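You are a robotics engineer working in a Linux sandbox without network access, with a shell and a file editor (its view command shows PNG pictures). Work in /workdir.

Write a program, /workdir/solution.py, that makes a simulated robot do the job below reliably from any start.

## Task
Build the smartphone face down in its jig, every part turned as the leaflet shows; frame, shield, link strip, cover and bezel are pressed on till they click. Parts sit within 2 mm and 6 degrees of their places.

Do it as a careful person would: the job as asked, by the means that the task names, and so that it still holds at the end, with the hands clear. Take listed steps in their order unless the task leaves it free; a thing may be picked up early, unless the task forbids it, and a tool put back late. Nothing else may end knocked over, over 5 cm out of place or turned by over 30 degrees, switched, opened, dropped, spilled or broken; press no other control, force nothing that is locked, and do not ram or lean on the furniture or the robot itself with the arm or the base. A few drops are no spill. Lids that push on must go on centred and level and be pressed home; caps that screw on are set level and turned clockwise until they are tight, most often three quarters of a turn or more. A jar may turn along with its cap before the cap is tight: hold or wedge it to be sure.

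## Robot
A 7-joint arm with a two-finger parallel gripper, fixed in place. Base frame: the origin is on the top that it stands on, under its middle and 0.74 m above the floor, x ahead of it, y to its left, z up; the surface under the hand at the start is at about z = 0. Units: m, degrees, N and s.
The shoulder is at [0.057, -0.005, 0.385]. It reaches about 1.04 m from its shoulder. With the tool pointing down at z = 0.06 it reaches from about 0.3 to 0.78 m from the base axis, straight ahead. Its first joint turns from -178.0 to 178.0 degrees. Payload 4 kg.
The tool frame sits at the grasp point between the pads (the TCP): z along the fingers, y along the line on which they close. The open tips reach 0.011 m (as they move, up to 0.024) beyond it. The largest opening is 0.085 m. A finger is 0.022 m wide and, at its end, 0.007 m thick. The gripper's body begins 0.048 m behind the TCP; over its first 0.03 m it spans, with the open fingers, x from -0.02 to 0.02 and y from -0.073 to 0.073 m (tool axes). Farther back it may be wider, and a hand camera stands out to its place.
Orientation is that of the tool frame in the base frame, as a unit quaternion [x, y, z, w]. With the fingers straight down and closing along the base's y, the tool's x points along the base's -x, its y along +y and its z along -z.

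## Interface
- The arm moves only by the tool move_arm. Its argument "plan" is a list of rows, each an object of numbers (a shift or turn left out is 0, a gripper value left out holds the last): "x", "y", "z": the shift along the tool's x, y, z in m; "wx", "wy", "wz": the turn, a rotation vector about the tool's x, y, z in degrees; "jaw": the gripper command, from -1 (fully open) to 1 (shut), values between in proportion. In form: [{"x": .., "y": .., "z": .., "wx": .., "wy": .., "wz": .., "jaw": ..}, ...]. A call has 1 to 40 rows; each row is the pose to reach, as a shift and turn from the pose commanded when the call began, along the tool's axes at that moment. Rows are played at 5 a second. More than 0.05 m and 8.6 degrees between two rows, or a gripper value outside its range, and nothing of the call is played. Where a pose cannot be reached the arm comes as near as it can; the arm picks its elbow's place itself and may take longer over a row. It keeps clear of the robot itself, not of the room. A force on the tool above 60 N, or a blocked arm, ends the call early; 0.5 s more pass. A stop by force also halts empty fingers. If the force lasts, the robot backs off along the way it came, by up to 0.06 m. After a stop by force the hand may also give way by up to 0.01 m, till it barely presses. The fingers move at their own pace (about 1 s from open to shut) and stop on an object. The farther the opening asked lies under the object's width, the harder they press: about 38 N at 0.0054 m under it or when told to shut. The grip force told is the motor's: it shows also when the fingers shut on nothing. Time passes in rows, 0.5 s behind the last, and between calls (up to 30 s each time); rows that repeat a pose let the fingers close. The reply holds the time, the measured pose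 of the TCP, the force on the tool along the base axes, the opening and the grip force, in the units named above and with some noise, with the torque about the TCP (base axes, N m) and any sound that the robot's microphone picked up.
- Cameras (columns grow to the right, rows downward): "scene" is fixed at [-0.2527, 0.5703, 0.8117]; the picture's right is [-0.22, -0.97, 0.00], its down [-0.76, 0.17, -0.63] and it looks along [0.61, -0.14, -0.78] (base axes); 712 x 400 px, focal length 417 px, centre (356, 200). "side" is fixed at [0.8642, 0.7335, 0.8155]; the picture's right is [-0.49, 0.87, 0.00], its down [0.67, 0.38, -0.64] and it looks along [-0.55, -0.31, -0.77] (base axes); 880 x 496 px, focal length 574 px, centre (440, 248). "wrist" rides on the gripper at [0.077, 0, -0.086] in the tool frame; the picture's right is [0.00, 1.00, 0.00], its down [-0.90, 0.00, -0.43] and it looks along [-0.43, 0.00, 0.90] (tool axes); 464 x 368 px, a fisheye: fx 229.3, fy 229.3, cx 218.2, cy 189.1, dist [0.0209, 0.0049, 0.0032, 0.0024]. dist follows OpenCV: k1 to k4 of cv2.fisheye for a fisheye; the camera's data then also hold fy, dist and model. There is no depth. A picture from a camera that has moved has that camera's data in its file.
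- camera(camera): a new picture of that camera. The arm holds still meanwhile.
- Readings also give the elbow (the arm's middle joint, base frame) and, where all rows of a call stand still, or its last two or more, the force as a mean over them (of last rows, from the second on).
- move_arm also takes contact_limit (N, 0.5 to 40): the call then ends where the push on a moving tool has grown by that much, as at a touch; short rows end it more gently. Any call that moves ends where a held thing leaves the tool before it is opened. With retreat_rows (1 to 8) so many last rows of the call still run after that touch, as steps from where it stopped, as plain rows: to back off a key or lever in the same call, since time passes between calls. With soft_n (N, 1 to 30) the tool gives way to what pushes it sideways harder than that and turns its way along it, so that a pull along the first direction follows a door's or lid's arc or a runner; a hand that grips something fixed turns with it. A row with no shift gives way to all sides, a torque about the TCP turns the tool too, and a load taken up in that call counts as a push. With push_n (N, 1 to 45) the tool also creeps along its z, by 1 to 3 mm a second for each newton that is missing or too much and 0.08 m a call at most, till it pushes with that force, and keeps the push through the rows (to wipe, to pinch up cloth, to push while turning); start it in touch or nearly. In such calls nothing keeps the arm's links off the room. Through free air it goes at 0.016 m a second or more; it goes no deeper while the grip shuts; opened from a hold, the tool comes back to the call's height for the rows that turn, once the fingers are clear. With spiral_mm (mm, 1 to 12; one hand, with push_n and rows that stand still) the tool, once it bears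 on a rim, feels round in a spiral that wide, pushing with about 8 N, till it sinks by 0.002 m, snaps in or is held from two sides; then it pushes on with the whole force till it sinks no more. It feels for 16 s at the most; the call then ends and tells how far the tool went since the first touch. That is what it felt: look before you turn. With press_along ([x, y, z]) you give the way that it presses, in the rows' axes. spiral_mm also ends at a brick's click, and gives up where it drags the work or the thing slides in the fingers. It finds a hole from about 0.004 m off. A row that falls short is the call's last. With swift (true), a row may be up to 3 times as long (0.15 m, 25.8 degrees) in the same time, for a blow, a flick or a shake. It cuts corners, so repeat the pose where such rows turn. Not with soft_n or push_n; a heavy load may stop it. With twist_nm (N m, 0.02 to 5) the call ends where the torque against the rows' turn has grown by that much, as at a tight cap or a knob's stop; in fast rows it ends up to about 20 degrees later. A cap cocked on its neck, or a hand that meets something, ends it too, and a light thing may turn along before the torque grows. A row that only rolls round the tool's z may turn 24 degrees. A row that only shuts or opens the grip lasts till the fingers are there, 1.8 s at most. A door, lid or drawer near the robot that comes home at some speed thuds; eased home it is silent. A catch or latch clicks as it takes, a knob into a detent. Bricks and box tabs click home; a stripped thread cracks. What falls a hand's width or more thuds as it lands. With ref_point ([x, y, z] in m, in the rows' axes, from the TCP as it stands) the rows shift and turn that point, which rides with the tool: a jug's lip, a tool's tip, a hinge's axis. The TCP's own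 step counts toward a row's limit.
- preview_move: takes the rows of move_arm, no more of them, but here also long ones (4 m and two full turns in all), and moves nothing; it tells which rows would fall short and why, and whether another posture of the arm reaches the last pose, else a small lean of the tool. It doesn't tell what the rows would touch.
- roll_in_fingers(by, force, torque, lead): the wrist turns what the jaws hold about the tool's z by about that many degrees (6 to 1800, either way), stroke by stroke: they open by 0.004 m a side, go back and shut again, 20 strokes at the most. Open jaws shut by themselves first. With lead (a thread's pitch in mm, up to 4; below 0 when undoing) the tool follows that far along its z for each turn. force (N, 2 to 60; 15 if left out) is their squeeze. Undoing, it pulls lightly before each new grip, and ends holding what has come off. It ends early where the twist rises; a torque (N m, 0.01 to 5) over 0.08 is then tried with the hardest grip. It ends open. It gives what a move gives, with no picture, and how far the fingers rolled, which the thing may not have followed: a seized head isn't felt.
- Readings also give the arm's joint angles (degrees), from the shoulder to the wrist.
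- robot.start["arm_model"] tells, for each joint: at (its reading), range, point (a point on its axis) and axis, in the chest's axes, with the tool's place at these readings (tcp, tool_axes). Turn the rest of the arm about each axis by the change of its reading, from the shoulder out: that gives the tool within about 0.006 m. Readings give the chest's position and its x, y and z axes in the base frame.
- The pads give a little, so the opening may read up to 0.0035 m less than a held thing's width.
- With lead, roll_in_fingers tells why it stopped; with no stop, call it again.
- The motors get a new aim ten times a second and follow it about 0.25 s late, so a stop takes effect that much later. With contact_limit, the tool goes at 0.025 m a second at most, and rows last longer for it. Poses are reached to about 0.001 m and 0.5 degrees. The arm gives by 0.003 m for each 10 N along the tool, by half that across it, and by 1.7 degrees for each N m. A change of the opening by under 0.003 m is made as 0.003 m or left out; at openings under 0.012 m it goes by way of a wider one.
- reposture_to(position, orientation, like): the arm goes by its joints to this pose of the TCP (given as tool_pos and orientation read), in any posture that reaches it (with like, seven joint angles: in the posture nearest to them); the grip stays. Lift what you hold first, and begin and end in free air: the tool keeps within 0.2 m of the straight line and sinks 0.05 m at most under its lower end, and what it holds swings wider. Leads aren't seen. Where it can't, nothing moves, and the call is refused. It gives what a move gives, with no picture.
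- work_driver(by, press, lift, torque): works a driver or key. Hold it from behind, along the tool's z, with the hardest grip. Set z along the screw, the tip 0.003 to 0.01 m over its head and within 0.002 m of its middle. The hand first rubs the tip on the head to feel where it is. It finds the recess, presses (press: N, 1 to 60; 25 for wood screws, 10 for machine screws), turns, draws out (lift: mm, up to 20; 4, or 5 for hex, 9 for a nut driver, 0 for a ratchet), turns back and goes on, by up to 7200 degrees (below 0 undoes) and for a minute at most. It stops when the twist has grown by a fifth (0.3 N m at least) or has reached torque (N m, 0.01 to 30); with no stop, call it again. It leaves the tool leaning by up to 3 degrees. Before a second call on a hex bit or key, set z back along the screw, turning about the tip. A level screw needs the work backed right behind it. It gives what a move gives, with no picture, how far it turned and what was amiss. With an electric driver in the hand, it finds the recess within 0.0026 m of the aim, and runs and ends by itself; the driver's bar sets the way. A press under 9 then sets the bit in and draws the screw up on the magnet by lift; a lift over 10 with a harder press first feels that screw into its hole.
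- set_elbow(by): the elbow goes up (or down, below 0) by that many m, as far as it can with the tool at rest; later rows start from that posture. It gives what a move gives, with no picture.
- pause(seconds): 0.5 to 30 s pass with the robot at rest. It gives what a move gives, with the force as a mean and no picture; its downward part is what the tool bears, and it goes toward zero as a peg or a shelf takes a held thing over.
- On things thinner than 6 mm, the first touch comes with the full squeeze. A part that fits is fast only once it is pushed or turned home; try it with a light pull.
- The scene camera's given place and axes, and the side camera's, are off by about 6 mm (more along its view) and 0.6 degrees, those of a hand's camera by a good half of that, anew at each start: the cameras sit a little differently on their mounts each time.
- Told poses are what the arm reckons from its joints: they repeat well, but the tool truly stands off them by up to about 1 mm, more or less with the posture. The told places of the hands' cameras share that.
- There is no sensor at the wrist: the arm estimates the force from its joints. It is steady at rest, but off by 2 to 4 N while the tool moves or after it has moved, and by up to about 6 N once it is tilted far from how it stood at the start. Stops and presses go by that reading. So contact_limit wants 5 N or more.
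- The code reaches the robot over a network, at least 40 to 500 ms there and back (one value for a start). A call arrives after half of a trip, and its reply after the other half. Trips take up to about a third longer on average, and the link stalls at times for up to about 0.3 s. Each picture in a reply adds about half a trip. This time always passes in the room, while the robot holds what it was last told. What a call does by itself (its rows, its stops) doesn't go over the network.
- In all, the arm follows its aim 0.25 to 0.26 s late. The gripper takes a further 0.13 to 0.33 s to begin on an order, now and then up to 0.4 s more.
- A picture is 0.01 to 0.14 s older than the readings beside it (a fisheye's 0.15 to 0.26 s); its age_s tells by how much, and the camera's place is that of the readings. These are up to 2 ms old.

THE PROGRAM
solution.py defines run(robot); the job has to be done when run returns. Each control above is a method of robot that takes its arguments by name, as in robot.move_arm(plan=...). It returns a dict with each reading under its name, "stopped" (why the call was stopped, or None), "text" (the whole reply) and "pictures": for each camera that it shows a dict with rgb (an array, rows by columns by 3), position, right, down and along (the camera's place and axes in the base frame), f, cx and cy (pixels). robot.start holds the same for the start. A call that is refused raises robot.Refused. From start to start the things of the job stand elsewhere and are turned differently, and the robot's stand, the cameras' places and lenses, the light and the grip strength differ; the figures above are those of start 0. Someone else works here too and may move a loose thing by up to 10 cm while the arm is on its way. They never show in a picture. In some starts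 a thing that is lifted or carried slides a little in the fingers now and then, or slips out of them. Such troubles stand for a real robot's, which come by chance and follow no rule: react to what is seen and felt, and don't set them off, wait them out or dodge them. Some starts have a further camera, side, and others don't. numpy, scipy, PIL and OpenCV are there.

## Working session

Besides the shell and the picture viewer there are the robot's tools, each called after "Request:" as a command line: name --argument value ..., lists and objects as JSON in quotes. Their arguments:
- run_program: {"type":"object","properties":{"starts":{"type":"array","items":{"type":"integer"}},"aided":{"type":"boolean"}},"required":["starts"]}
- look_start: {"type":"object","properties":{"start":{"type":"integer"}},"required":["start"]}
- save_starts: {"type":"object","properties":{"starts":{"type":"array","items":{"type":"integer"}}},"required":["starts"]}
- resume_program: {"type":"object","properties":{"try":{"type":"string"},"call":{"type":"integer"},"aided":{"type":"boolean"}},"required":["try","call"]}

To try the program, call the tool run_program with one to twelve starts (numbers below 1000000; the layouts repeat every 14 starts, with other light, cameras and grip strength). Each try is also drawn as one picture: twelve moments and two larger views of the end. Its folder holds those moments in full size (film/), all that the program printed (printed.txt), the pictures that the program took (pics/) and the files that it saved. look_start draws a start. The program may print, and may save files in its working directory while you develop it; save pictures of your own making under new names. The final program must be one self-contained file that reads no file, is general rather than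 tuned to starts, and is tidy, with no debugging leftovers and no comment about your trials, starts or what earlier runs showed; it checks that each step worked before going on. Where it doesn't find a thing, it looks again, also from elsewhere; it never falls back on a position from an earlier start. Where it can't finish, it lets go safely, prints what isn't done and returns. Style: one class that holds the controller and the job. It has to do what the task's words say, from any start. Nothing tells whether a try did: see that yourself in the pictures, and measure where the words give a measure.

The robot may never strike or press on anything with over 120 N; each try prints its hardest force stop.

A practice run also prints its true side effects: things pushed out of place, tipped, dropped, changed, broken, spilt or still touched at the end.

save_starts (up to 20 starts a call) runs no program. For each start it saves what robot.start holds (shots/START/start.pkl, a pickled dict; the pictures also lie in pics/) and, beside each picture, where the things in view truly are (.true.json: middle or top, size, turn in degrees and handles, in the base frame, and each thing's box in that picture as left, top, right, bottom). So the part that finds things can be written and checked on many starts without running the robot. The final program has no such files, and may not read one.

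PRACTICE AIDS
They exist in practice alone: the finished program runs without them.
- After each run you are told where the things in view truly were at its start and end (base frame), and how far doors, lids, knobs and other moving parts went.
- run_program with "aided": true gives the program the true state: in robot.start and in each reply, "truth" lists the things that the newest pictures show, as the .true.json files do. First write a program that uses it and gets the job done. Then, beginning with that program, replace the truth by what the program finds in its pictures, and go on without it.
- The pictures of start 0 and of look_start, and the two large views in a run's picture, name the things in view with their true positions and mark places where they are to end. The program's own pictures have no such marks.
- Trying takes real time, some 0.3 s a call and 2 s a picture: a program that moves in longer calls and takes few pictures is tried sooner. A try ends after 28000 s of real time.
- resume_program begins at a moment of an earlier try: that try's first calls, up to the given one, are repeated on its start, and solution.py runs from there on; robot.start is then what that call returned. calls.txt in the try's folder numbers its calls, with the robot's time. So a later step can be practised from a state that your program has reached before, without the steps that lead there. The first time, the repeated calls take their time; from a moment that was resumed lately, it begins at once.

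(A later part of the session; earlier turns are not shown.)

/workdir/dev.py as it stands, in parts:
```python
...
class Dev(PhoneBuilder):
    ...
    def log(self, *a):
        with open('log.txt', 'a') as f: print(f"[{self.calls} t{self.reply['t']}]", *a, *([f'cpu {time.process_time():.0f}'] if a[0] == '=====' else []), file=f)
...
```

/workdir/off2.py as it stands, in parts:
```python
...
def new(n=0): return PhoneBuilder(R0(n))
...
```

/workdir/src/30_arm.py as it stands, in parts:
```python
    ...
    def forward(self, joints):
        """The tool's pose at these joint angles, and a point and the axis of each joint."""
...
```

View /workdir/tmp/a.png

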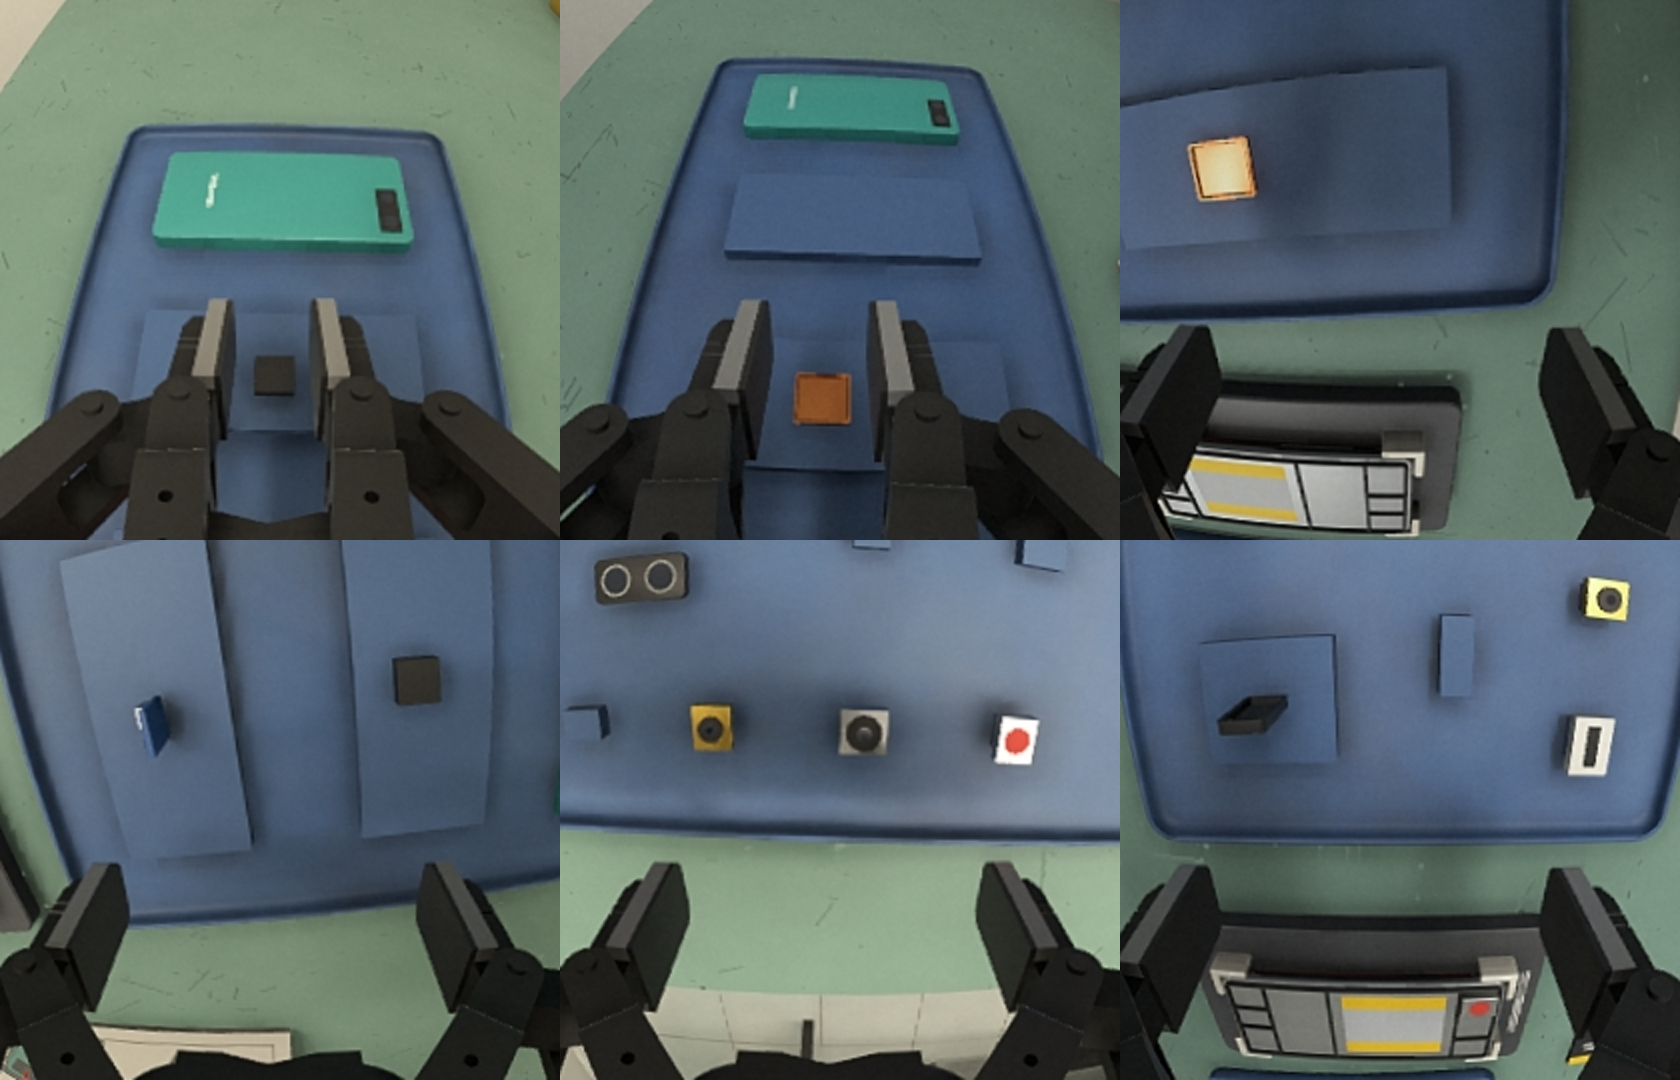

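```bash
cd /workdir && grep -E '^\[(653|654|655|656|657) .*refused' runs/034_start12/log.txt | sed 's/reposture_to was refused: it found no way there; nothing moved//' | cut -c1-150 | head -15; python3 - <<'E'
from t7 import *
b=new(12); print(np.degrees(b.limits).round().tolist())
def path(a,c):
    P=np.array([b.forward(q)[0][:3,3] for q in np.linspace(np.radians(a),np.radians(c),21)])
    line=np.linspace(P[0],P[-1],21); print('sink',round((min(P[0,2],P[-1,2])-P[:,2].min())*1e3),'dev',round(np.linalg.norm(P-line,axis=1).max()*1e3))
import re
a=[63.3,72.2,2.6,67.9,17.8,86.5,-161.9]
for l in open('runs/034_start12/log.txt'):
    if l.startswith('[653') and 'refused' in l: path(a,[float(x) for x in l.split('[')[-1].strip(']\n').split()])
a=[90.1,39.7,20.2,133.5,102.4,-4.7,5.1]
for l in open('runs/034_start0/log.txt'):
    if l.startswith('[573') and 'refused' in l: path(a,[float(x) for x in l.split('[')[-1].strip(']\n').split()])
E
for s in 0 2 4 5 12; do echo $s $(grep -c refused runs/034_start$s/log.txt); done;  for s in 0 5 6 8 9 12; do echo $s $(grep -c refused runs/033_start$s/log.txt); done
```

```text
[653 t966.0]   refused  [0.3124254023480972, 0.27476938484709185, 0.07415426543987544] [ 79.  56.   0. 136. 112.  43. -17.]
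[653 t966.0]   refused  [0.3124254023480972, 0.27476938484709185, 0.07415426543987544] [ 66.  58. -17. 135. 109.  57. -10.]
[653 t966.0]   refused  [0.3124254023480972, 0.27476938484709185, 0.07415426543987544] [ 92.  57.  17. 136. 121.  30. -28.]
[654 t968.5]   refused  [0.3124254023480972, 0.27476938484709185, 0.18415426543987545] [ 79.  34.   0. 137.  89.  39.  14.]
[654 t968.5]   refused  [0.3124254023480972, 0.27476938484709185, 0.18415426543987545] [ 66.  36. -17. 136.  89.  49.  14.]
[654 t968.5]   refused  [0.3124254023480972, 0.27476938484709185, 0.18415426543987545] [ 92.  35.  17. 137.  88.  29.  15.]
[655 t968.5]   refused  [0.3177160511055333, 0.2746221477680011, 0.07209765874774823] [ 86.  64.   0. 134. 107.  53. 158.]
[655 t968.5]   refused  [0.3177160511055333, 0.2746221477680011, 0.07209765874774823] [ 72.  66. -17. 133. 106.  69. 163.]
[655 t968.5]   refused  [0.3177160511055333, 0.2746221477680011, 0.07209765874774823] [ 99.  65.  17. 134. 111.  37. 150.]
[656 t971.2]   refused  [0.34918731109315143, 0.2737462305039366, 0.07209972931540179] [ 27.  71.   0.  71. -21.  84. 163.]
[656 t971.2]   refused  [0.34918731109315143, 0.2737462305039366, 0.07209972931540179] [ 18.  73. -17.  71.  -8.  82. 152.]
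[656 t971.2]   refused  [0.34918731109315143, 0.2737462305039366, 0.07209972931540179] [ 11.  77. -34.  70.   7.  82. 141.]
[657 t973.0]   refused  [0.34918731109315143, 0.2737462305039366, 0.1820997293154018] [ 27.  60.   0.  74. -21.  93. 160.]
[657 t973.0]   refused  [0.34918731109315143, 0.2737462305039366, 0.1820997293154018] [ 18.  61. -17.  74. -11.  90. 150.]
[657 t973.0]   refused  [0.34918731109315143, 0.2737462305039366, 0.1820997293154018] [ 36.  60.  17.  75. -31.  97. 169.]
[[-175.0, 175.0], [-126.0, 126.0], [-175.0, 175.0], [2.0, 145.0], [-175.0, 175.0], [-117.0, 117.0], [-175.0, 175.0]]
sink 0 dev 112
sink 0 dev 103
sink 0 dev 139
sink 0 dev 79
sink 3 dev 76
sink 0 dev 83
0 101
2 0
4 0
5 0
12 19
0 929
5 0
6 4
8 0
9 7
12 1
```

```bash
cd /workdir && wc -l src/*.py && cat src/00_head.py src/10_init.py
```

```text
  109 src/00_head.py
   41 src/10_init.py
  344 src/20_vision.py
  222 src/30_arm.py
  387 src/40_find.py
  162 src/50_plan.py
  364 src/60_job.py
    4 src/90_run.py
 1633 total
"""Builds the smartphone in its jig, in the order and the turn that the leaflet shows."""
import contextlib
import functools
import itertools

import cv2
import numpy as np
from scipy.spatial.transform import Rotation

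MM = 1e-3
DEG = np.pi / 180

# Typical look of each surface, and how far its hue may stray.
COLOURS = {
    'table': ((130, 157, 138), .06), 'tray': ((86, 108, 148), .11), 'dark': ((60, 61, 61), .09),
    'grey': ((175, 177, 178), .06), 'white': ((225, 222, 212), .06), 'red': ((190, 75, 63), .2),
    'orange': ((215, 145, 85), .15), 'yellow': ((222, 192, 62), .18), 'gold': ((215, 185, 85), .2),
    'copper': ((200, 120, 65), .19), 'teal': ((68, 142, 128), .13), 'green': ((60, 108, 74), .14),
    'blue': ((50, 80, 128), .15), 'slate': ((85, 85, 85), .07), 'steel': ((110, 110, 110), .08),
}

# The stands that are moulded into the small tray, by the part that each is made for: (x, y, width, length) in mm.
STANDS = {
    'battery': (-95, 48, 43, 46), 'main board': (-5, 62, 43, 21), 'shield': (68, 62, 15, 16),
    'bezel': (-80, -14, 25, 12), 'loudspeaker': (-10, 0, 12, 12), 'charging board': (44, 0, 16, 12),
    'link strip': (108, -28, 8, 60), 'earpiece': (-108, -62, 17, 12), 'gold camera': (-58, -62, 10, 12),
    'silver camera': (-10, -62, 12, 12), 'motor': (40, -62, 10, 12),
}

# Each thing is a stack of plates: (x, y, width, length, bottom, top, colour), in mm from the middle of
# its underside, with y toward the top end of the phone. A length of 0 makes the plate a disc.
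MODELS = {
    'jig': [(0, 0, 100, 166, 0, 13.3, 'slate'), (0, 0, 48, 112, 13.3, 20, 'red')]
    + [(a * 32.4, b * 57, 3.6, 20, 13.3, 26, 'white') for a in (-1, 1) for b in (-1, 1)]
    + [(a * 24.2, b * 65.3, 13, 3.4, 13.3, 26, 'white') for a in (-1, 1) for b in (-1, 1)],
    'display': [(0, 0, 60, 126, 0, 3, 'dark'), (0, 0, 55.3, 121.3, 3, 3, 'grey'), (0, 2.8, 46.5, 54.8, 3, 3, 'orange'),
                (0, -46.9, 22.2, 20.3, 3, 3, 'orange'), (0, -45, 9, 7.2, 3, 3, 'dark'), (0, 54.2, 5.8, 0, 3, 3, 'dark')],
    'frame': [(0, 0, 60, 126, 0, 2.5, 'grey')]
    + [(a * 17.7, -14.35, 8.8, 46.2, 2.5, 2.5, 'yellow') for a in (-1, 1)]
    + [(a * 27.55, 0, 1.6, 123.4, 2.5, 5, 'dark') for a in (-1, 1)]
    + [(0, y, 53.5, 1.6, 2.5, 5, 'dark') for y in (-60.9, -43.3, 14.6, 43.7, 60.9)]
    + [(x, y, 1.6, 16, 2.5, 5, 'dark') for x, y in ((-10.35, -52.1), (12.4, -52.1), (-4.45, 52.3), (10.6, 52.3))],
    'motor': [(0, 0, 12.7, 14.8, 0, 5.8, 'grey'), (0, 0, 8.8, 0, 5.8, 5.8, 'red')],
    'charging board': [(0, 0, 20.1, 14.8, 0, 3, 'blue'), (-1.1, -4, 8.7, 6.8, 3, 4.7, 'grey'),
                       (0, 4.2, 10.1, 4, 3, 4.5, 'dark'), (0, 4.2, 8, 1.4, 4.5, 4.5, 'gold')],
    'loudspeaker': [(0, 0, 14.8, 14.8, 0, 5.7, 'dark'), (0, 0, 10.7, 11.3, 5.7, 5.7, 'grey'),
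                    (0, 0, 7.6, 8.3, 5.7, 5.7, 'dark')],
    'silver camera': [(0, 0, 14.5, 14.6, 0, 5.4, 'grey'), (0, 0, 11, 0, 5.4, 7.2, 'dark')],
    'gold camera': [(0, 0, 12.6, 14.6, 0, 5.2, 'gold'), (0, 0, 8.2, 0, 5.2, 7, 'dark')],
    'earpiece': [(0, 0, 20.7, 14.7, 0, 6, 'white'), (0, 0, 14.5, 4.8, 6, 6, 'dark')],
    'main board': [(0, 0, 52.3, 26.2, 0, 3.5, 'green'), (-15.6, 0, 15.6, 16.6, 3.5, 5.6, 'dark'),
                   (3, 4.5, 8, 9.2, 3.5, 4.2, 'dark'), (17, -3, 13.8, 13.8, 3.5, 4.4, 'grey'),
                   (1, -8.5, 10.1, 4, 3.5, 4.5, 'dark'), (1, -8.5, 8, 1.4, 4.5, 4.5, 'gold')],
    'battery': [(0, 0, 52.1, 54.7, 0, 5, 'dark'), (0, 23, 51.8, 8.7, 5, 5, 'yellow')],
    'shield': [(0, 0, 18.5, 19.5, 0, 2.8, 'copper')],
    'link strip': [(0, 0, 10, 62.6, 0, 1.5, 'orange')] + [(0, b * 34.1, 11.8, 5.8, 0, 2.4, 'grey') for b in (-1, 1)],
    'cover': [(0, 0, 60, 126, 0, 9, 'teal'), (10.6, 52.3, 27, 11, 9, 11, 'dark')],
    'bezel': [(0, 0, 30.1, 14.1, 0, 4.2, 'dark')] + [(a * 7.5, 0, 10.3, 0, 4.2, 4.2, 'steel') for a in (-1, 1)]
    + [(a * 7.5, 0, 8.2, 0, 4.2, 4.2, 'dark') for a in (-1, 1)],
    'small tray': [(0, 0, 300, 210, 0, 4, 'tray')] + [(*stand, 4, 11, 'tray') for stand in STANDS.values()]
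    + [(a * 147.5, 0, 5, 210, 0, 11, 'tray') for a in (-1, 1)] + [(0, b * 102.5, 300, 5, 0, 11, 'tray') for b in (-1, 1)],
    'large tray': [(0, 0, 300, 190, 0, 4, 'tray'), (0, 0, 50, 116, 4, 11, 'tray'), (92, 0, 50, 116, 4, 11, 'tray')]
    + [(a * 147.5, 0, 5, 190, 0, 11, 'tray') for a in (-1, 1)] + [(0, b * 92.5, 300, 5, 0, 11, 'tray') for b in (-1, 1)],
}

# The steps: each part, what it is set on, and where on that (mm). All parts are turned as the jig is.
# The link strip only clicks with free room beneath it, so the main board waits on the battery till it has.
STEPS = (
    ('display', 'jig', (0, 0, 20)),
    ('frame', 'display', (0, 0, 3)),
    ('motor', 'frame', (20, -52.1, 2.5)),
    ('charging board', 'frame', (1, -52.1, 2.5)),
    ('loudspeaker', 'frame', (-18.95, -52.1, 2.5)),
    ('silver camera', 'frame', (19.05, 52.3, 2.5)),
    ('gold camera', 'frame', (3.05, 52.3, 2.5)),
    ('earpiece', 'frame', (-16, 52.3, 2.5)),
    ('battery', 'frame', (0, -14.3, 2.5)),
    ('main board', 'battery', (0, 12, 5)),
    ('shield', 'main board', (-15.6, 0, 4.7)),
    ('link strip', 'main board', (1, -42.8, 4.8)),
    ('main board', 'frame', (0, 29.15, 2.5)),
    ('cover', 'frame', (0, 0, 2.5)),
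    ('bezel', 'cover', (10.6, 52.3, 9.4)),
)
TRAYS = ('small tray', 'large tray')
PARTS = tuple(dict.fromkeys(step[0] for step in STEPS))
# In how many turns a thing looks the same.
SYMMETRY = {'loudspeaker': 4, 'silver camera': 4, 'motor': 2, 'gold camera': 2, 'earpiece': 2, 'shield': 2,
            'link strip': 2, 'bezel': 2, 'small tray': 2, 'large tray': 2}
# How high a part's sides are, where that is more than its lowest plate (mm).
FLANKS = {'charging board': 4.6, 'link strip': 1.5}
CLICKING = ('frame', 'shield', 'link strip', 'cover', 'bezel')
# The ways in which a small part may come to lie, as turns from upright: on its face, or on one of its edges.
TUMBLES = ((0, 180, 0), (90, 0, 0), (-90, 0, 0), (0, 90, 0), (0, -90, 0))

FACE_DOWN = np.diag([-1.0, 1.0, -1.0, 1.0])
CAMERA = np.array([.077, 0, -.086])
SIGHT = np.array([-np.sin(17 * DEG), 0, np.cos(17 * DEG)])
PAD = np.array([0, 0, .02])
CRUISE = .048  # the height that clears all things on the bench
PLAY = .008  # how much wider than a part the fingers open to take it
RELEASE = .004  # and to let go of it
PUSH_OPENING = .03  # the opening at which one finger of a leaning hand stands out enough to push
BLUNT = .0023  # the end of a finger that has no pad
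HOVER = .0015  # how far above its seat a part rests before it clicks
SMALL = .035  # the length up to which a part can turn over as it falls
AWKWARD = 6  # the cost from which a grip is worth preparing for
LEAFLET = np.array([.21, .1485, .002])
CORNERS = np.array(list(itertools.product((-1, 1), repeat=3)))


class Trouble(Exception):
    """A step went wrong in a way that a new attempt may mend."""


class OutOfReach(Trouble):
    """The arm cannot get to a pose."""


class Stuck(Exception):
    """The job cannot go on."""


class PhoneBuilder:
    """The controller of the arm and the job that it does."""

    def __init__(self, robot):
        self.robot = robot
        self.attitudes = {name: self.build_attitudes(name) for name in MODELS}
        self.models = {name: attitudes[0] for name, attitudes in self.attitudes.items()}
        self.poses = {}
        self.seats = {name: (base, place) for name, base, place in reversed(STEPS)}
        self.fitted, self.astray = set(), set()
        self.failed_holds, self.shoved, self.overview = [], [], []
        self.table = 0.0
        self.snaps = 0
        self.cameras = [name for name in robot.start['pictures'] if name != 'wrist']
        self.held = self.held_width = self.grip = self.leaflet = None
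        self.mount = np.eye(4)
        self.balance = np.ones(3, np.float32)
        chain, chest = robot.start['arm_model'], np.array(robot.start['chest position'])
        axes = np.array(chain['axis'])
        self.chain = list(zip(np.array(chain['point']) + chest, axes / np.linalg.norm(axes, axis=1)[:, None],
                              np.radians(chain['at'])))
        self.limits = np.radians(chain['range'])
        self.chain_end = self.pose(chain['tcp'] + chest, Rotation.from_matrix(np.transpose(chain['tool_axes'])).as_rotvec())
        self.shoulder = np.append(self.chain[0][0][:2], chest[2])
        self.note(robot.start)
        self.aim = self.tool
```

```bash
cd /workdir && cat src/20_vision.py
```

```text
    # ------------------------------------------------------------------ geometry

    @staticmethod
    def pose(position=(0, 0, 0), turn=(0, 0, 0)):
        """A 4 x 4 pose from a position and a rotation vector."""
        matrix = np.eye(4)
        matrix[:3, :3] = cv2.Rodrigues(np.array(turn, float))[0]
        matrix[:3, 3] = position
        return matrix

    @staticmethod
    def apply(pose, points):
        return points @ pose[:3, :3].T + pose[:3, 3]

    @staticmethod
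    def turn_of(pose):
        return Rotation.from_matrix(pose[:3, :3]).as_rotvec()

    @staticmethod
    def yaw_of(pose):
        return np.arctan2(pose[1, 0] - pose[0, 1], pose[0, 0] + pose[1, 1])

    @staticmethod
    def tilt_of(pose):
        return np.arccos(min(1, abs(pose[2, 2])))

    def level(self, pose):
        return self.pose(pose[:3, 3], (0, 0, self.yaw_of(pose)))

    def shifted(self, pose, shift):
        return self.pose(shift) @ pose

    def gap(self, first, second):
        """The shift and the turn that lead from the first pose to the second, along the axes of the first."""
        between = np.linalg.inv(first) @ second
        return between[:3, 3], self.turn_of(between)

    # ------------------------------------------------------------------ models

    def build_attitudes(self, name):
        """A model of a thing for each way in which it can lie, upright first. Its 'frame' is the thing's own axes."""
        upright = dict(self.build_model(MODELS[name]), frame=np.eye(4), flank=FLANKS.get(name, MODELS[name][0][5]) * MM)
        attitudes = [upright]
        solids = [plate for plate in MODELS[name] if plate[5] > plate[4]]
        for turn in TUMBLES if upright['size'].max() < SMALL else ():
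            frame = self.pose(turn=np.radians(turn)).round()
            middles = self.apply(frame, upright['middles'])
            halves = abs(self.apply(frame, np.array([(plate[2], plate[3] or plate[2], plate[5] - plate[4]) for plate in solids]))) * MM / 2
            frame[:3, 3] = -np.append(middles[0, :2], (middles - halves)[:, 2].min())
            plates = [(x, y, 2 * a, 2 * b, z - c, z + c, plate[6])
                      for (x, y, z), (a, b, c), plate in zip((middles + frame[:3, 3]) / MM, halves / MM, solids)]
            attitudes.append(dict(self.build_model(plates), frame=frame, flank=plates[0][5] * MM))
        return attitudes

    def build_model(self, plates):
        """Turns a stack of plates into boxes, and into sample points on the edges that show from above."""
        shape = np.array([plate[:6] for plate in plates], float) * MM
        disc = shape[:, 3] == 0
        shape[disc, 3] = shape[disc, 2]
        half = shape[:, 2:4] / 2
        solid = shape[:, 5] > shape[:, 4]
        model = dict(shape=shape, disc=disc, colours=[plate[6] for plate in plates],
                     size=np.append(2 * (abs(shape[:, :2]) + half).max(0), shape[:, 5].max()),
                     middles=np.c_[shape[:, :2], shape[:, 4:6].mean(1)][solid],
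                     halves=np.c_[half * np.where(disc, .8, 1)[:, None], (shape[:, 5] - shape[:, 4]) / 2][solid])
        spacing = np.clip(model['size'][:2].mean() / 40, .7 * MM, 4 * MM)
        points, normals, owners = [], [], []
        for index, middle in enumerate(shape[:, :2]):
            if disc[index]:
                angles = np.linspace(0, 2 * np.pi, int(2 * np.pi * half[index, 0] / spacing) + 4, endpoint=False)
                outward = np.c_[np.cos(angles), np.sin(angles)]
                rim = outward * half[index]
            else:
                rim, outward = [], []
                for normal in np.array([(1, 0), (-1, 0), (0, 1), (0, -1)]):
                    side = abs(normal[::-1]) * half[index]
                    run = .88 * side.sum() - .5 * MM
                    for share in np.linspace(-1, 1, int(2 * run / spacing) + 1) if run > spacing / 2 else ():
                        rim.append(normal * half[index] + abs(normal[::-1]) * run * share)
                        outward.append(normal)
            points += list(middle + np.array(rim))
            normals += list(outward)
            owners += [index] * len(rim)
        points, normals, owners = np.array(points), np.array(normals, float), np.array(owners)
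        inner = self.top_plate(model, points - .25 * MM * normals)
        outer = self.top_plate(model, points + .25 * MM * normals)
        names = np.array(model['colours'] + [''])
        keep = (inner == owners) & (names[inner] != names[outer]) & ((outer < 0) | (shape[outer, 5] <= shape[inner, 5]))
        inner, outer = inner[keep], outer[keep]
        rgb = np.array([COLOURS[name][0] for name in model['colours']], float)
        step = (rgb[outer] - rgb[inner]) * (outer >= 0)[:, None]
        model.update(points=np.c_[points[keep], shape[inner, 5]], normals=np.c_[normals[keep], np.zeros(keep.sum())],
                     feet=np.where(outer < 0, shape[inner, 4], shape[outer, 5]), inner=names[inner], outline=outer < 0,
                     step=step / np.maximum(np.linalg.norm(step, axis=1), 1)[:, None])
        return model

    @staticmethod
    def top_plate(model, points):
        """For each point of the plan view, the index of the plate that shows there, or -1."""
        order = np.argsort(model['shape'][:, 5], kind='stable')[::-1]
        x, y, width, length = model['shape'][order, :4].T
        across, along = ((points[..., :1] - x) * 2 / width) ** 2, ((points[..., 1:] - y) * 2 / length) ** 2
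        inside = np.where(model['disc'][order], across + along, np.maximum(across, along)) <= 1
        return np.where(inside.any(-1), order[inside.argmax(-1)], -1)

    def boxes_of(self, name, pose):
        return pose, self.models[name]['middles'], self.models[name]['halves']

    @staticmethod
    def tip_reach(width):
        """How far the finger tips stand beyond the grasp point at an opening."""
        return np.sqrt((57.5 * MM) ** 2 - (width / 2 - 5.5 * MM) ** 2) - 33.2 * MM

    def hand_boxes(self, tool, width):
        """The fingers, their links and the gripper's body."""
        tip, inner = self.tip_reach(width), width / 2
        middles = [(0, 0, -.098)]
        halves = [(.038, .04, .05)]
        for side in (-1, 1):
            middles += [(0, side * (inner + .0035), tip - .019), (0, side * (inner + .011), tip - .036),
                        (0, side * (inner + .03) / 2 + side * .008, tip - .068)]
            halves += [(.011, .0035, .019), (.012, .011, .014), (.02, (inner + .04) / 2, .024)]
        return tool, np.array(middles), np.array(halves)

    def hidden(self, points, eye, bodies, margin=0.0):
        """Which of the points lie behind one of the bodies (pose, box middles, box half sizes), seen from the eye."""
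        result = np.zeros(len(points), bool)
        for pose, middles, halves in bodies if len(points) else ():
            back = np.linalg.inv(pose)
            start = self.apply(back, points)
            ray = self.apply(back, eye) - start
            ray[abs(ray) < 1e-9] = 1e-9
            grown = halves + (margin, margin, 0)
            low = (middles - grown - start[:, None]) / ray[:, None]
            high = (middles + grown - start[:, None]) / ray[:, None]
            enter, leave = np.minimum(low, high).max(2), np.maximum(low, high).min(2)
            result |= (leave > np.maximum(enter, 0) + .002).any(1)
        return result

    # ------------------------------------------------------------------ pictures

    def view_of(self, picture, hand=None):
        view = dict(picture, image=picture['rgb'] * (self.balance if hand else np.float32(1)), hand=hand, mounted=np.eye(4))
        view['mounted'][:3] = np.c_[picture['right'], picture['down'], picture['along'], picture['position']]
        return view

    def eye_of(self, view):
        return view['mounted'] @ self.mount if view['hand'] else view['mounted']

    def project(self, view, points):
        """The pixels of points in the base frame, and whether they are in the picture."""
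        eye = self.eye_of(view)
        local = (points - eye[:3, 3]) @ eye[:3, :3]
        radius = np.hypot(local[..., 0], local[..., 1]) + 1e-12
        angle = np.arctan2(radius, local[..., 2])
        if view.get('model') == 'fisheye':
            scale = angle * np.polyval(np.append(view['dist'][::-1], 1), angle ** 2) / radius
        else:
            scale = 1 / np.maximum(local[..., 2], 1e-3)
        pixels = local[..., :2] * scale[..., None] * (view['f'], view.get('fy', view['f'])) + (view['cx'], view['cy'])
        rows, columns = view['image'].shape[:2]
        inside = (pixels > 3).all(-1) & (pixels < (columns - 4, rows - 4)).all(-1) & (angle < 57 * DEG)
        return pixels, inside

    @staticmethod
    def sample(view, pixels):
        flat = pixels.reshape(len(pixels), -1, 2).astype(np.float32)
        values = cv2.remap(view['image'], flat, None, cv2.INTER_CUBIC, borderMode=cv2.BORDER_REPLICATE)
        return values.reshape(pixels.shape[:-1] + (3,))

    @staticmethod
    def hue_of(rgb):
        red, green, blue = np.moveaxis(np.asarray(rgb, np.float32), -1, 0)
        mean = (red + green + blue) / 3 + 12
        return np.stack([(red - green) / mean, ((red + green) / 2 - blue) / mean], -1) * .7

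    def likeness(self, rgb, colour, lenience=1.0):
        """How well pixels match a colour, from 0 to 1. Bright metal loses its hue in a highlight."""
        typical, spread = COLOURS[colour]
        match = 1 / (1 + (((self.hue_of(rgb) - self.hue_of(typical)) / (spread * lenience)) ** 2).sum(-1) ** 2 / 2)
        light = rgb.mean(-1)
        if colour == 'dark':
            return match * np.clip((135 - light) / 55, 0, 1)
        if colour == 'slate':
            return match * np.clip((185 - light) / 50, 0, 1)
        if colour == 'steel':
            return match * np.clip((light - 40) / 40, 0, 1)
        if colour in ('grey', 'white'):
            return match * np.clip((light - 60) / 55, 0, 1)
        if colour in ('gold', 'copper'):
            return np.maximum(match, np.clip((light - 190) / 40, 0, 1) * np.clip((rgb[..., 0] - rgb[..., 2]) / 30, 0, 1))
        return match

    # ------------------------------------------------------------------ fitting a model to pictures

    def match_edges(self, name, pose, view, reach, bodies):
        """Looks for each visible edge point of a model within reach pixels of where the pose puts it.

        Returns the points, how the edge's pixel offset grows as they move, the offsets found and their weights.
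        """
        model, eye = self.models[name], self.eye_of(view)[:3, 3]
        normals = model['normals'] @ pose[:3, :3].T
        tops = self.apply(pose, model['points'])
        feet = self.apply(pose, np.c_[model['points'][:, :2], model['feet']])
        facing = ((eye - tops) * normals).sum(1) > 0
        black = np.isin(model['inner'], ('dark', 'slate', 'tray'))
        points = np.where((facing & black)[:, None], feet, tops)
        pixels, inside = self.project(view, points)
        slope = np.stack([self.project(view, points + axis)[0] - pixels for axis in np.eye(3) * 1e-5], -1) / 1e-5
        along = np.einsum('nij,nj->ni', slope, np.cross(pose[:3, 2], normals))
        along /= np.linalg.norm(along, axis=1)[:, None]
        across = along[:, ::-1] * (-1, 1)
        gradient = np.einsum('ni,nij->nj', across, slope)
        flank = abs((gradient * (tops - feet)).sum(1)) * (facing & ~black)
        trust = np.where(flank > 3.5, .25, np.exp(-(flank / .8) ** 2))
        seen = inside & (trust > .1) & ~self.hidden(points + normals * .1 * MM, eye, [self.boxes_of(name, pose)])
        seen[seen] = ~self.hidden(points[seen], eye, bodies, .6 * MM)
        if view['hand']:
            seen[seen] = ~self.hidden(points[seen], eye, [view['hand']], -.6 * MM if name == self.held else 2 * MM)
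        if not seen.any():
            return np.zeros((0, 3)), np.zeros((0, 3)), np.zeros(0), np.zeros(0), np.zeros(0)
        offsets = np.arange(-reach - 2, reach + 2.01, .25)
        lines = pixels[seen, None] + across[seen, None] * offsets[:, None]
        profile = sum(self.sample(view, lines + along[seen, None] * side) for side in (-1, 0, 1)) / 3
        change = profile[:, 12:-4] - profile[:, 4:-12]
        strength = np.where(model['outline'][seen, None], np.linalg.norm(change, axis=2),
                            np.einsum('nsc,nc->ns', change, model['step'][seen]))
        belongs = np.zeros(strength.shape)
        for colour in set(model['inner'][seen]):
            rows = model['inner'][seen] == colour
            within, beyond = self.likeness(profile[rows, 2:-14], colour), self.likeness(profile[rows, 14:-2], colour)
            belongs[rows] = .25 + .75 * np.clip(within * (1.4 - beyond), 0, 1)
        offsets = offsets[8:-8]
        peak = np.zeros(strength.shape, bool)
        peak[:, 1:-1] = (strength[:, 1:-1] >= strength[:, :-2]) & (strength[:, 1:-1] > strength[:, 2:])
        merit = peak * np.sqrt(np.maximum(strength, 0)) * belongs * np.exp(-.5 * (offsets / reach) ** 2)
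        rows, best = np.arange(len(merit)), np.clip(merit.argmax(1), 1, len(offsets) - 2)
        before, at, after = (strength[rows, best + k] for k in (-1, 0, 1))
        found = offsets[best] + .125 * np.clip((after - before) / np.maximum(2 * at - before - after, 1e-6), -1, 1)
        clear = peak[rows, best] * np.clip((at - 6) / 22, 0, 1) * np.sqrt(belongs[rows, best])
        return points[seen], gradient[seen], found, clear * trust[seen], trust[seen]

    def fit(self, name, pose, views, spread, reaches=(6, 4, 3, 2, 2), bodies=(), calibrate=False):
        """Moves a pose till the model's edges lie on those in the views; with calibrate, the hand camera too.

        spread tells how far it may be off: along its x, y and z in mm, then about them in degrees.
        Returns the pose and the share of the visible edges that agree with it.
        """
        prior = 1 / (np.array(spread) * np.repeat((MM, DEG), 3)) ** 2
        if calibrate:
            prior = np.r_[prior, [(5 * MM) ** -2] * 3, [(.5 * DEG) ** -2] * 3]
        centre = self.pose((0, 0, self.models[name]['points'][:, 2].mean()))
        first = now = pose @ centre
        share = 0.0
        for reach in reaches:
            terms = []
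            for view in views:
                points, gradient, *rest = self.match_edges(name, now @ np.linalg.inv(centre), view, reach, bodies)
                moves = [np.c_[gradient @ frame[:3, :3], np.cross(points - frame[:3, 3], gradient) @ frame[:3, :3]]
                         for frame in (now, self.eye_of(view))]
                terms.append((np.c_[moves[0], -moves[1]][:, :len(prior)], *rest))
            jacobian, found, weight, trust = map(np.concatenate, zip(*terms))
            if trust.sum() < 12:
                return pose, 0.0
            strayed = np.concatenate(self.gap(first, now) + self.gap(np.eye(4), self.mount))[:len(prior)]
            step = np.zeros(len(prior))
            for scale in np.array([.5, .35, .25, .25]) * reach:
                weighted = jacobian.T * (weight / (1 + ((found - jacobian @ step) / scale) ** 2))
                step = np.linalg.solve(weighted @ jacobian + np.diag(prior), weighted @ found - prior * strayed)
            now = now @ self.pose(step[:3], step[3:6])
            if calibrate:
                self.mount = self.mount @ self.pose(step[6:9], step[9:])
            share = (weight * (abs(found - jacobian @ step) < .8)).sum() / trust.sum()
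        return now @ np.linalg.inv(centre), share

    def colour_score(self, name, pose, views, bodies=()):
        """How well the colours on a thing's top agree with the views, from 0 to 1."""
        model = self.models[name]
        grid = np.stack(np.meshgrid(*[np.linspace(-.46, .46, 31) * side for side in model['size'][:2]]), -1).reshape(-1, 2)
        plates = self.top_plate(model, grid)
        points = self.apply(pose, np.c_[grid, model['shape'][plates, 5] + .1 * MM])[plates >= 0]
        colours = np.array(model['colours'])[plates[plates >= 0]]
        matches, in_sight = {colour: [] for colour in set(colours)}, 0
        for view in views:
            eye = self.eye_of(view)[:3, 3]
            pixels, seen = self.project(view, points)
            seen &= ~self.hidden(points, eye, [view['hand']] if view['hand'] else [])
            in_sight += seen.sum()
            seen &= ~self.hidden(points, eye, bodies)
            rgb = self.sample(view, pixels[None])[0]
            for colour in matches:
                matches[colour] += list(self.likeness(rgb[seen & (colours == colour)], colour, 1.3 if colour == 'dark' else 1.1))
        means = [(np.mean(values), len(values)) for values in matches.values() if values]
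        if not means:
            return 0.0
        means, counts = np.array(means).T
        return float(np.exp(np.average(np.log(means + .02), weights=np.sqrt(counts))) * min(1, 2 * counts.sum() / in_sight))

    def plan_view(self, view, centre, radius, height, cell):
        """The picture as seen straight from above on a level plane, and where it shows that plane."""
        steps = np.arange(-radius, radius, cell)
        points = np.stack(np.broadcast_arrays(centre[0] + steps[None], centre[1] + steps[:, None], height), -1)
        pixels, seen = self.project(view, points)
        if view['hand']:
            coarse = points[::4, ::4]
            blocked = self.hidden(coarse.reshape(-1, 3), self.eye_of(view)[:3, 3], [view['hand']], 2 * MM)
            seen &= ~np.kron(blocked.reshape(coarse.shape[:2]), np.ones((4, 4), bool))[:len(steps), :len(steps)]
        return self.sample(view, pixels), seen, points

    def candidates(self, name, view, centre, radius, height, count=3):
        """The likeliest level poses of a thing with its top near a height, by its pattern of colours: (score, pose)."""
        model = self.models[name]
        size = model['size']
        cell = max(.9 * MM, size[:2].mean() / 45)
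        span = np.hypot(*size[:2]) / 2 + 4 * cell
        rgb, seen, points = self.plan_view(view, centre, radius + span, height, cell)
        colours = sorted(set(model['colours']))
        maps = {colour: np.where(seen, self.likeness(rgb, colour), .25).astype(np.float32) for colour in colours}
        reach = int(span / cell)
        grid = np.stack(np.meshgrid(*[np.arange(-reach, reach + 1) * cell] * 2), -1)
        best = yaws = 0
        for yaw in np.arange(0, 360, 8 if size[:2].max() > .04 else 15) * DEG:
            local = grid @ self.pose(turn=(0, 0, yaw))[:2, :2]
            plates = self.top_plate(model, local)
            beyond = (abs(local) - size[:2] / 2).max(-1)
            ring = (beyond > cell) & (beyond < 4 * cell)
            total = weights = 0
            for colour in colours:
                own = np.append(np.array(model['colours']) == colour, False)[plates]
                other = (ring | (plates >= 0)) & ~own
                if own.any():
                    kernel = (own / own.sum() - .7 * other / other.sum()).astype(np.float32)
                    weight = own.sum() ** .25
                    total = total + weight * np.log(np.maximum(cv2.matchTemplate(maps[colour], kernel, cv2.TM_CCORR), 0) + .05)
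                    weights += weight
            score = np.exp(total / weights)
            yaws, best = np.where(score > best, yaw, yaws), np.maximum(score, best)
        found = []
        for _ in range(count):
            row, column = np.unravel_index(best.argmax(), best.shape)
            place = points[row + reach, column + reach] - (0, 0, model['points'][:, 2].mean())
            found.append((float(best[row, column]), self.pose(place, (0, 0, yaws[row, column]))))
            cv2.circle(best, (int(column), int(row)), int(size[:2].min() / cell * .6) + 1, 0, -1)
        return found
```

```bash
cd /workdir && cat src/30_arm.py
```

```text
    # ------------------------------------------------------------------ the arm's reach

    def forward(self, joints):
        """The tool's pose at these joint angles, and a point and the axis of each joint."""
        pose, points, axes = np.eye(4), [], []
        for (point, axis, zero), angle in zip(self.chain, joints):
            points.append(self.apply(pose, point))
            axes.append(pose[:3, :3] @ axis)
            step = self.pose(turn=axis * (angle - zero))
            step[:3, 3] = point - step[:3, :3] @ point
            pose = pose @ step
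        return pose @ self.chain_end, np.array(points), np.array(axes)

    def wrist_of(self, tool):
        """Where the wrist's middle is, seen from the shoulder."""
        return tool[..., :3, 3] - .3095 * tool[..., :3, 2] - self.shoulder

    def postures(self, tool):
        """Joint angles with the elbow up that reach a pose clear of their stops and of the leaflet, best first."""
        wrist = self.wrist_of(tool)
        if not .247 < np.linalg.norm(wrist) < .729:
            return
        bearing, free = np.arctan2(wrist[1], wrist[0]), [0, 1, 3, 4, 5, 6]
        for swivel in np.array([0, -.3, .3, -.6, -.9]) * (1 if bearing > 0 else -1):
            joints = np.array([bearing, .6, swivel, 1.6, 0, .9, self.yaw_of(tool @ FACE_DOWN) - bearing + np.pi])
            for _ in range(40):
                pose, points, axes = self.forward(joints)
                error = np.r_[tool[:3, 3] - pose[:3, 3], .3 * cv2.Rodrigues(tool[:3, :3] @ pose[:3, :3].T)[0].ravel()]
                if np.linalg.norm(error) < 1e-4:
                    joints = (joints + np.pi) % (2 * np.pi) - np.pi
                    inside = (joints > self.limits[:, 0] + 3 * DEG) & (joints < self.limits[:, 1] - 3 * DEG)
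                    if inside.all() and self.leaflet_gap(joints) > .025:
                        yield joints
                    break
                jacobian = np.c_[np.cross(axes, pose[:3, 3] - points), .3 * axes].T[:, free]
                step = jacobian.T @ np.linalg.solve(jacobian @ jacobian.T + 1e-5 * np.eye(6), error)
                joints[free] += step * min(1, .4 / abs(step).max())
                joints[3] = max(joints[3], .05)

    def reaches(self, tool):
        """Whether the arm can take up a pose. Near the base, the robot is asked whether it would meet itself."""
        if next(self.postures(tool), None) is None:
            return False
        if np.linalg.norm(tool[:2, 3]) > .42:
            return True
        try:
            verdict = self.robot.preview_move(plan=self.rows_to([tool]))['text']
        except self.robot.Refused:
            return False
        return 'every row is in reach' in verdict or 'another posture' in verdict

    def leaflet_gap(self, joints):
        """How far the forearm, the hand and its camera stay from the leaflet."""
        if self.leaflet is None:
            return 1.0
        tool, points, _ = self.forward(joints)
        wrist = self.wrist_of(tool) + self.shoulder
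        balls = np.r_[np.linspace(points[3], wrist, 5), np.linspace(wrist, self.apply(tool, np.array([0, 0, -.02])), 6),
                      [self.apply(tool, CAMERA)]]
        beyond = abs(self.apply(np.linalg.inv(self.leaflet), balls)) - LEAFLET
        return (np.linalg.norm(np.maximum(beyond, 0), axis=1) - np.r_[[.05] * 5, [.06] * 6, .03]).min()

    def hand_points(self, width):
        """The corners of the hand and of its camera, along the tool's axes."""
        _, middles, halves = self.hand_boxes(None, width)
        return np.r_[(middles[:, None] + halves[:, None] * CORNERS).reshape(-1, 3), CAMERA + .022 * CORNERS]

    def corners_of(self, name):
        return (CORNERS + (0, 0, 1)) * self.models[name]['size'] / 2

    def load_points(self, tool):
        """The corners of the hand and of what it holds."""
        points = self.hand_points(self.width)
        if self.held:
            points = np.r_[points, self.apply(self.grip, self.corners_of(self.held))]
        return self.apply(tool, points)

    def lowest(self, tool):
        return self.load_points(tool)[:, 2].min() - self.table

    def lifted(self, tool):
        """The pose, raised as far as it takes to pass over all that lies on the table."""
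        return self.shifted(tool, (0, 0, max(0, CRUISE - self.lowest(tool))))

    # ------------------------------------------------------------------ moving

    def note(self, reply):
        self.tool = self.pose(reply['tool_pos'], Rotation.from_quat(reply['orientation']).as_rotvec())
        self.joints = np.radians(reply['joint angles'])
        self.width, self.force = reply['width'], np.array(reply.get('mean force', reply['force']))
        self.reply = reply
        if self.held:
            self.place(self.held, self.tool @ self.grip)

    def command(self, control, **arguments):
        """Uses one of the robot's controls and keeps the readings that come back."""
        try:
            self.note(getattr(self.robot, control)(**arguments))
        except self.robot.Refused as refusal:
            raise OutOfReach(f'{control} was refused: {refusal}') from None
        self.snaps += self.reply['text'].count('snap')
        if self.reply['stopped']:
            self.aim = self.tool
        if self.held and (self.reply['gripper_force'] < 1.5 or self.width < self.held_width - 1.5 * MM):
            name, self.held = self.held, None
            self.let_lie(name)
            self.astray.add(name)
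            raise Trouble(f'the {name} slipped out of the fingers')

    def rows_to(self, poses):
        return [dict(zip(('x', 'y', 'z', 'wx', 'wy', 'wz'), np.r_[shift, turn / DEG].tolist()))
                for shift, turn in (self.gap(self.aim, pose) for pose in poses)]

    def follow(self, poses, **options):
        """Moves the tool through poses, one for each row, and keeps track of the pose that the arm is aiming at."""
        self.command('move_arm', plan=self.rows_to(poses), **options)
        if not self.reply['stopped']:
            self.aim = poses[-1]
            if np.linalg.norm(self.gap(self.tool, self.aim)[0]) > .008 + .0006 * np.linalg.norm(self.force):
                self.aim = self.tool

    def glide(self, target, step=.025, rest=0, **options):
        """Moves the tool in a straight line, by a step for each row, and lets it rest there for some rows."""
        shift, turn = self.gap(self.aim, target)
        count = min(40 - rest, int(max(np.linalg.norm(shift) / step, np.linalg.norm(turn) / (7 * DEG))) + 1)
        shares = np.minimum(np.arange(1, count + rest + 1) / count, 1)
        self.follow([self.aim @ self.pose(shift * share, turn * share) for share in shares], **options)

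    def settle(self, target, tolerance=.3 * MM, tries=3):
        """Corrects the aim till the readings agree with the target."""
        for _ in range(tries):
            shift, turn = self.gap(self.tool, target)
            if np.linalg.norm(shift) < tolerance and np.linalg.norm(turn) < .4 * DEG:
                return
            self.glide(self.aim @ self.pose(.8 * shift, .8 * turn), rest=3)

    def swing(self, target, splits=3):
        """Goes to a pose by the joints, in several hops where one would sag or graze the leaflet."""
        for goal in itertools.islice(self.postures(target), 3):
            path = np.linspace(self.joints, goal, 9)[1:-1]
            points = np.vstack([self.load_points(self.forward(joints)[0]) for joints in path])
            sags = points[:, 2].min() < self.table + .032 or self.headroom(points, self.held).min() < .005
            grazes = min(self.leaflet_gap(joints) for joints in path) < .015
            if splits and (sags or grazes):
                middle = self.lifted(self.forward(path[3])[0])
                if grazes:
                    middle = self.shifted(middle, .08 * self.leaflet[:3, 2])
                for spread in (0, .2, .4):
                    stop = self.shifted(middle, spread * middle[:3, 3] * (1, 1, 0))
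                    if self.reaches(stop):
                        self.swing(stop, splits - 1)
                        return self.swing(target, splits - 1)
            try:
                self.command('reposture_to', position=target[:3, 3].tolist(), like=np.degrees(goal).tolist(),
                             orientation=Rotation.from_matrix(target[:3, :3]).as_quat().tolist())
            except OutOfReach:
                continue
            if self.reply['stopped'] or np.linalg.norm(self.gap(self.tool, target)[0]) > 5 * MM:
                self.aim = self.tool
                raise Trouble(f'the arm did not arrive: {self.reply["stopped"]}')
            self.aim = target
            return
        raise OutOfReach('the arm finds no way there')

    def rise(self):
        """Goes straight up to cruising height."""
        if self.lowest(self.tool) < CRUISE - 3 * MM:
            self.glide(self.lifted(self.aim), step=.01)

    def travel(self, target):
        """Goes to cruising height over a pose, by a higher way where there is no low one."""
        self.rise()
        goal = self.lifted(target)
        try:
            self.swing(goal)
        except OutOfReach:
            self.glide(self.shifted(self.aim, (0, 0, max(0, .16 - self.lowest(self.aim)))))
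            self.swing(self.shifted(goal, (0, 0, .11)))
            self.glide(goal)
            if np.linalg.norm(self.gap(self.tool, goal)[0]) > 5 * MM:
                raise

    def open_to(self, width):
        self.command('move_arm', plan=[{'jaw': float(np.clip(1 - width / .0425, -1, 1))}])

    # ------------------------------------------------------------------ looking

    def picture(self):
        """A picture from the hand camera, taken once the arm has come to rest."""
        self.command('pause', seconds=.5)
        picture = self.robot.camera(camera='wrist')['pictures']['wrist']
        return self.view_of(picture, self.hand_boxes(self.tool, self.width))

    def outward(self, point):
        """The axis to turn about so that fingers over a point lean away from the arm's base."""
        way = (point - self.shoulder)[:2]
        return np.array([way[1], -way[0], 0]) / np.linalg.norm(way)

    def spin_of(self, tool):
        """Roughly the last joint's angle at a pose."""
        wrist = self.wrist_of(tool)
        return (self.yaw_of(tool @ FACE_DOWN) - np.arctan2(wrist[1], wrist[0])) % (2 * np.pi) - np.pi

    def look_at(self, point, distance, side=0, spin=None):
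        """Takes a picture of a point, from some degrees to one side, with the last joint near an angle."""
        spin = self.joints[6] if spin is None else spin
        sight = CAMERA + distance * self.pose(turn=(side * DEG, 0, 0))[:3, :3] @ SIGHT
        options = []
        for yaw, lean in itertools.product(range(0, 360, 10), (0, 12, 24, 36, 48, -12, -24)):
            tool = self.pose(turn=self.outward(point) * lean * DEG) @ self.pose(turn=(0, 0, yaw * DEG)) @ FACE_DOWN
            tool = self.lifted(self.shifted(tool, point - self.apply(tool, sight)))
            eye = self.apply(tool, CAMERA) - point
            slant = max(0, np.arccos(eye[2] / np.linalg.norm(eye)) - 28 * DEG)
            options.append((abs(lean) * DEG + 1.5 * slant + .2 * abs(self.spin_of(tool) - spin), tool))
        self.rise()
        for _, tool in sorted(options, key=lambda option: option[0]):
            with contextlib.suppress(OutOfReach):
                if self.reaches(tool):
                    self.swing(tool)
                    return dict(self.picture(), middle=point)
        raise OutOfReach('no place to look from')
```

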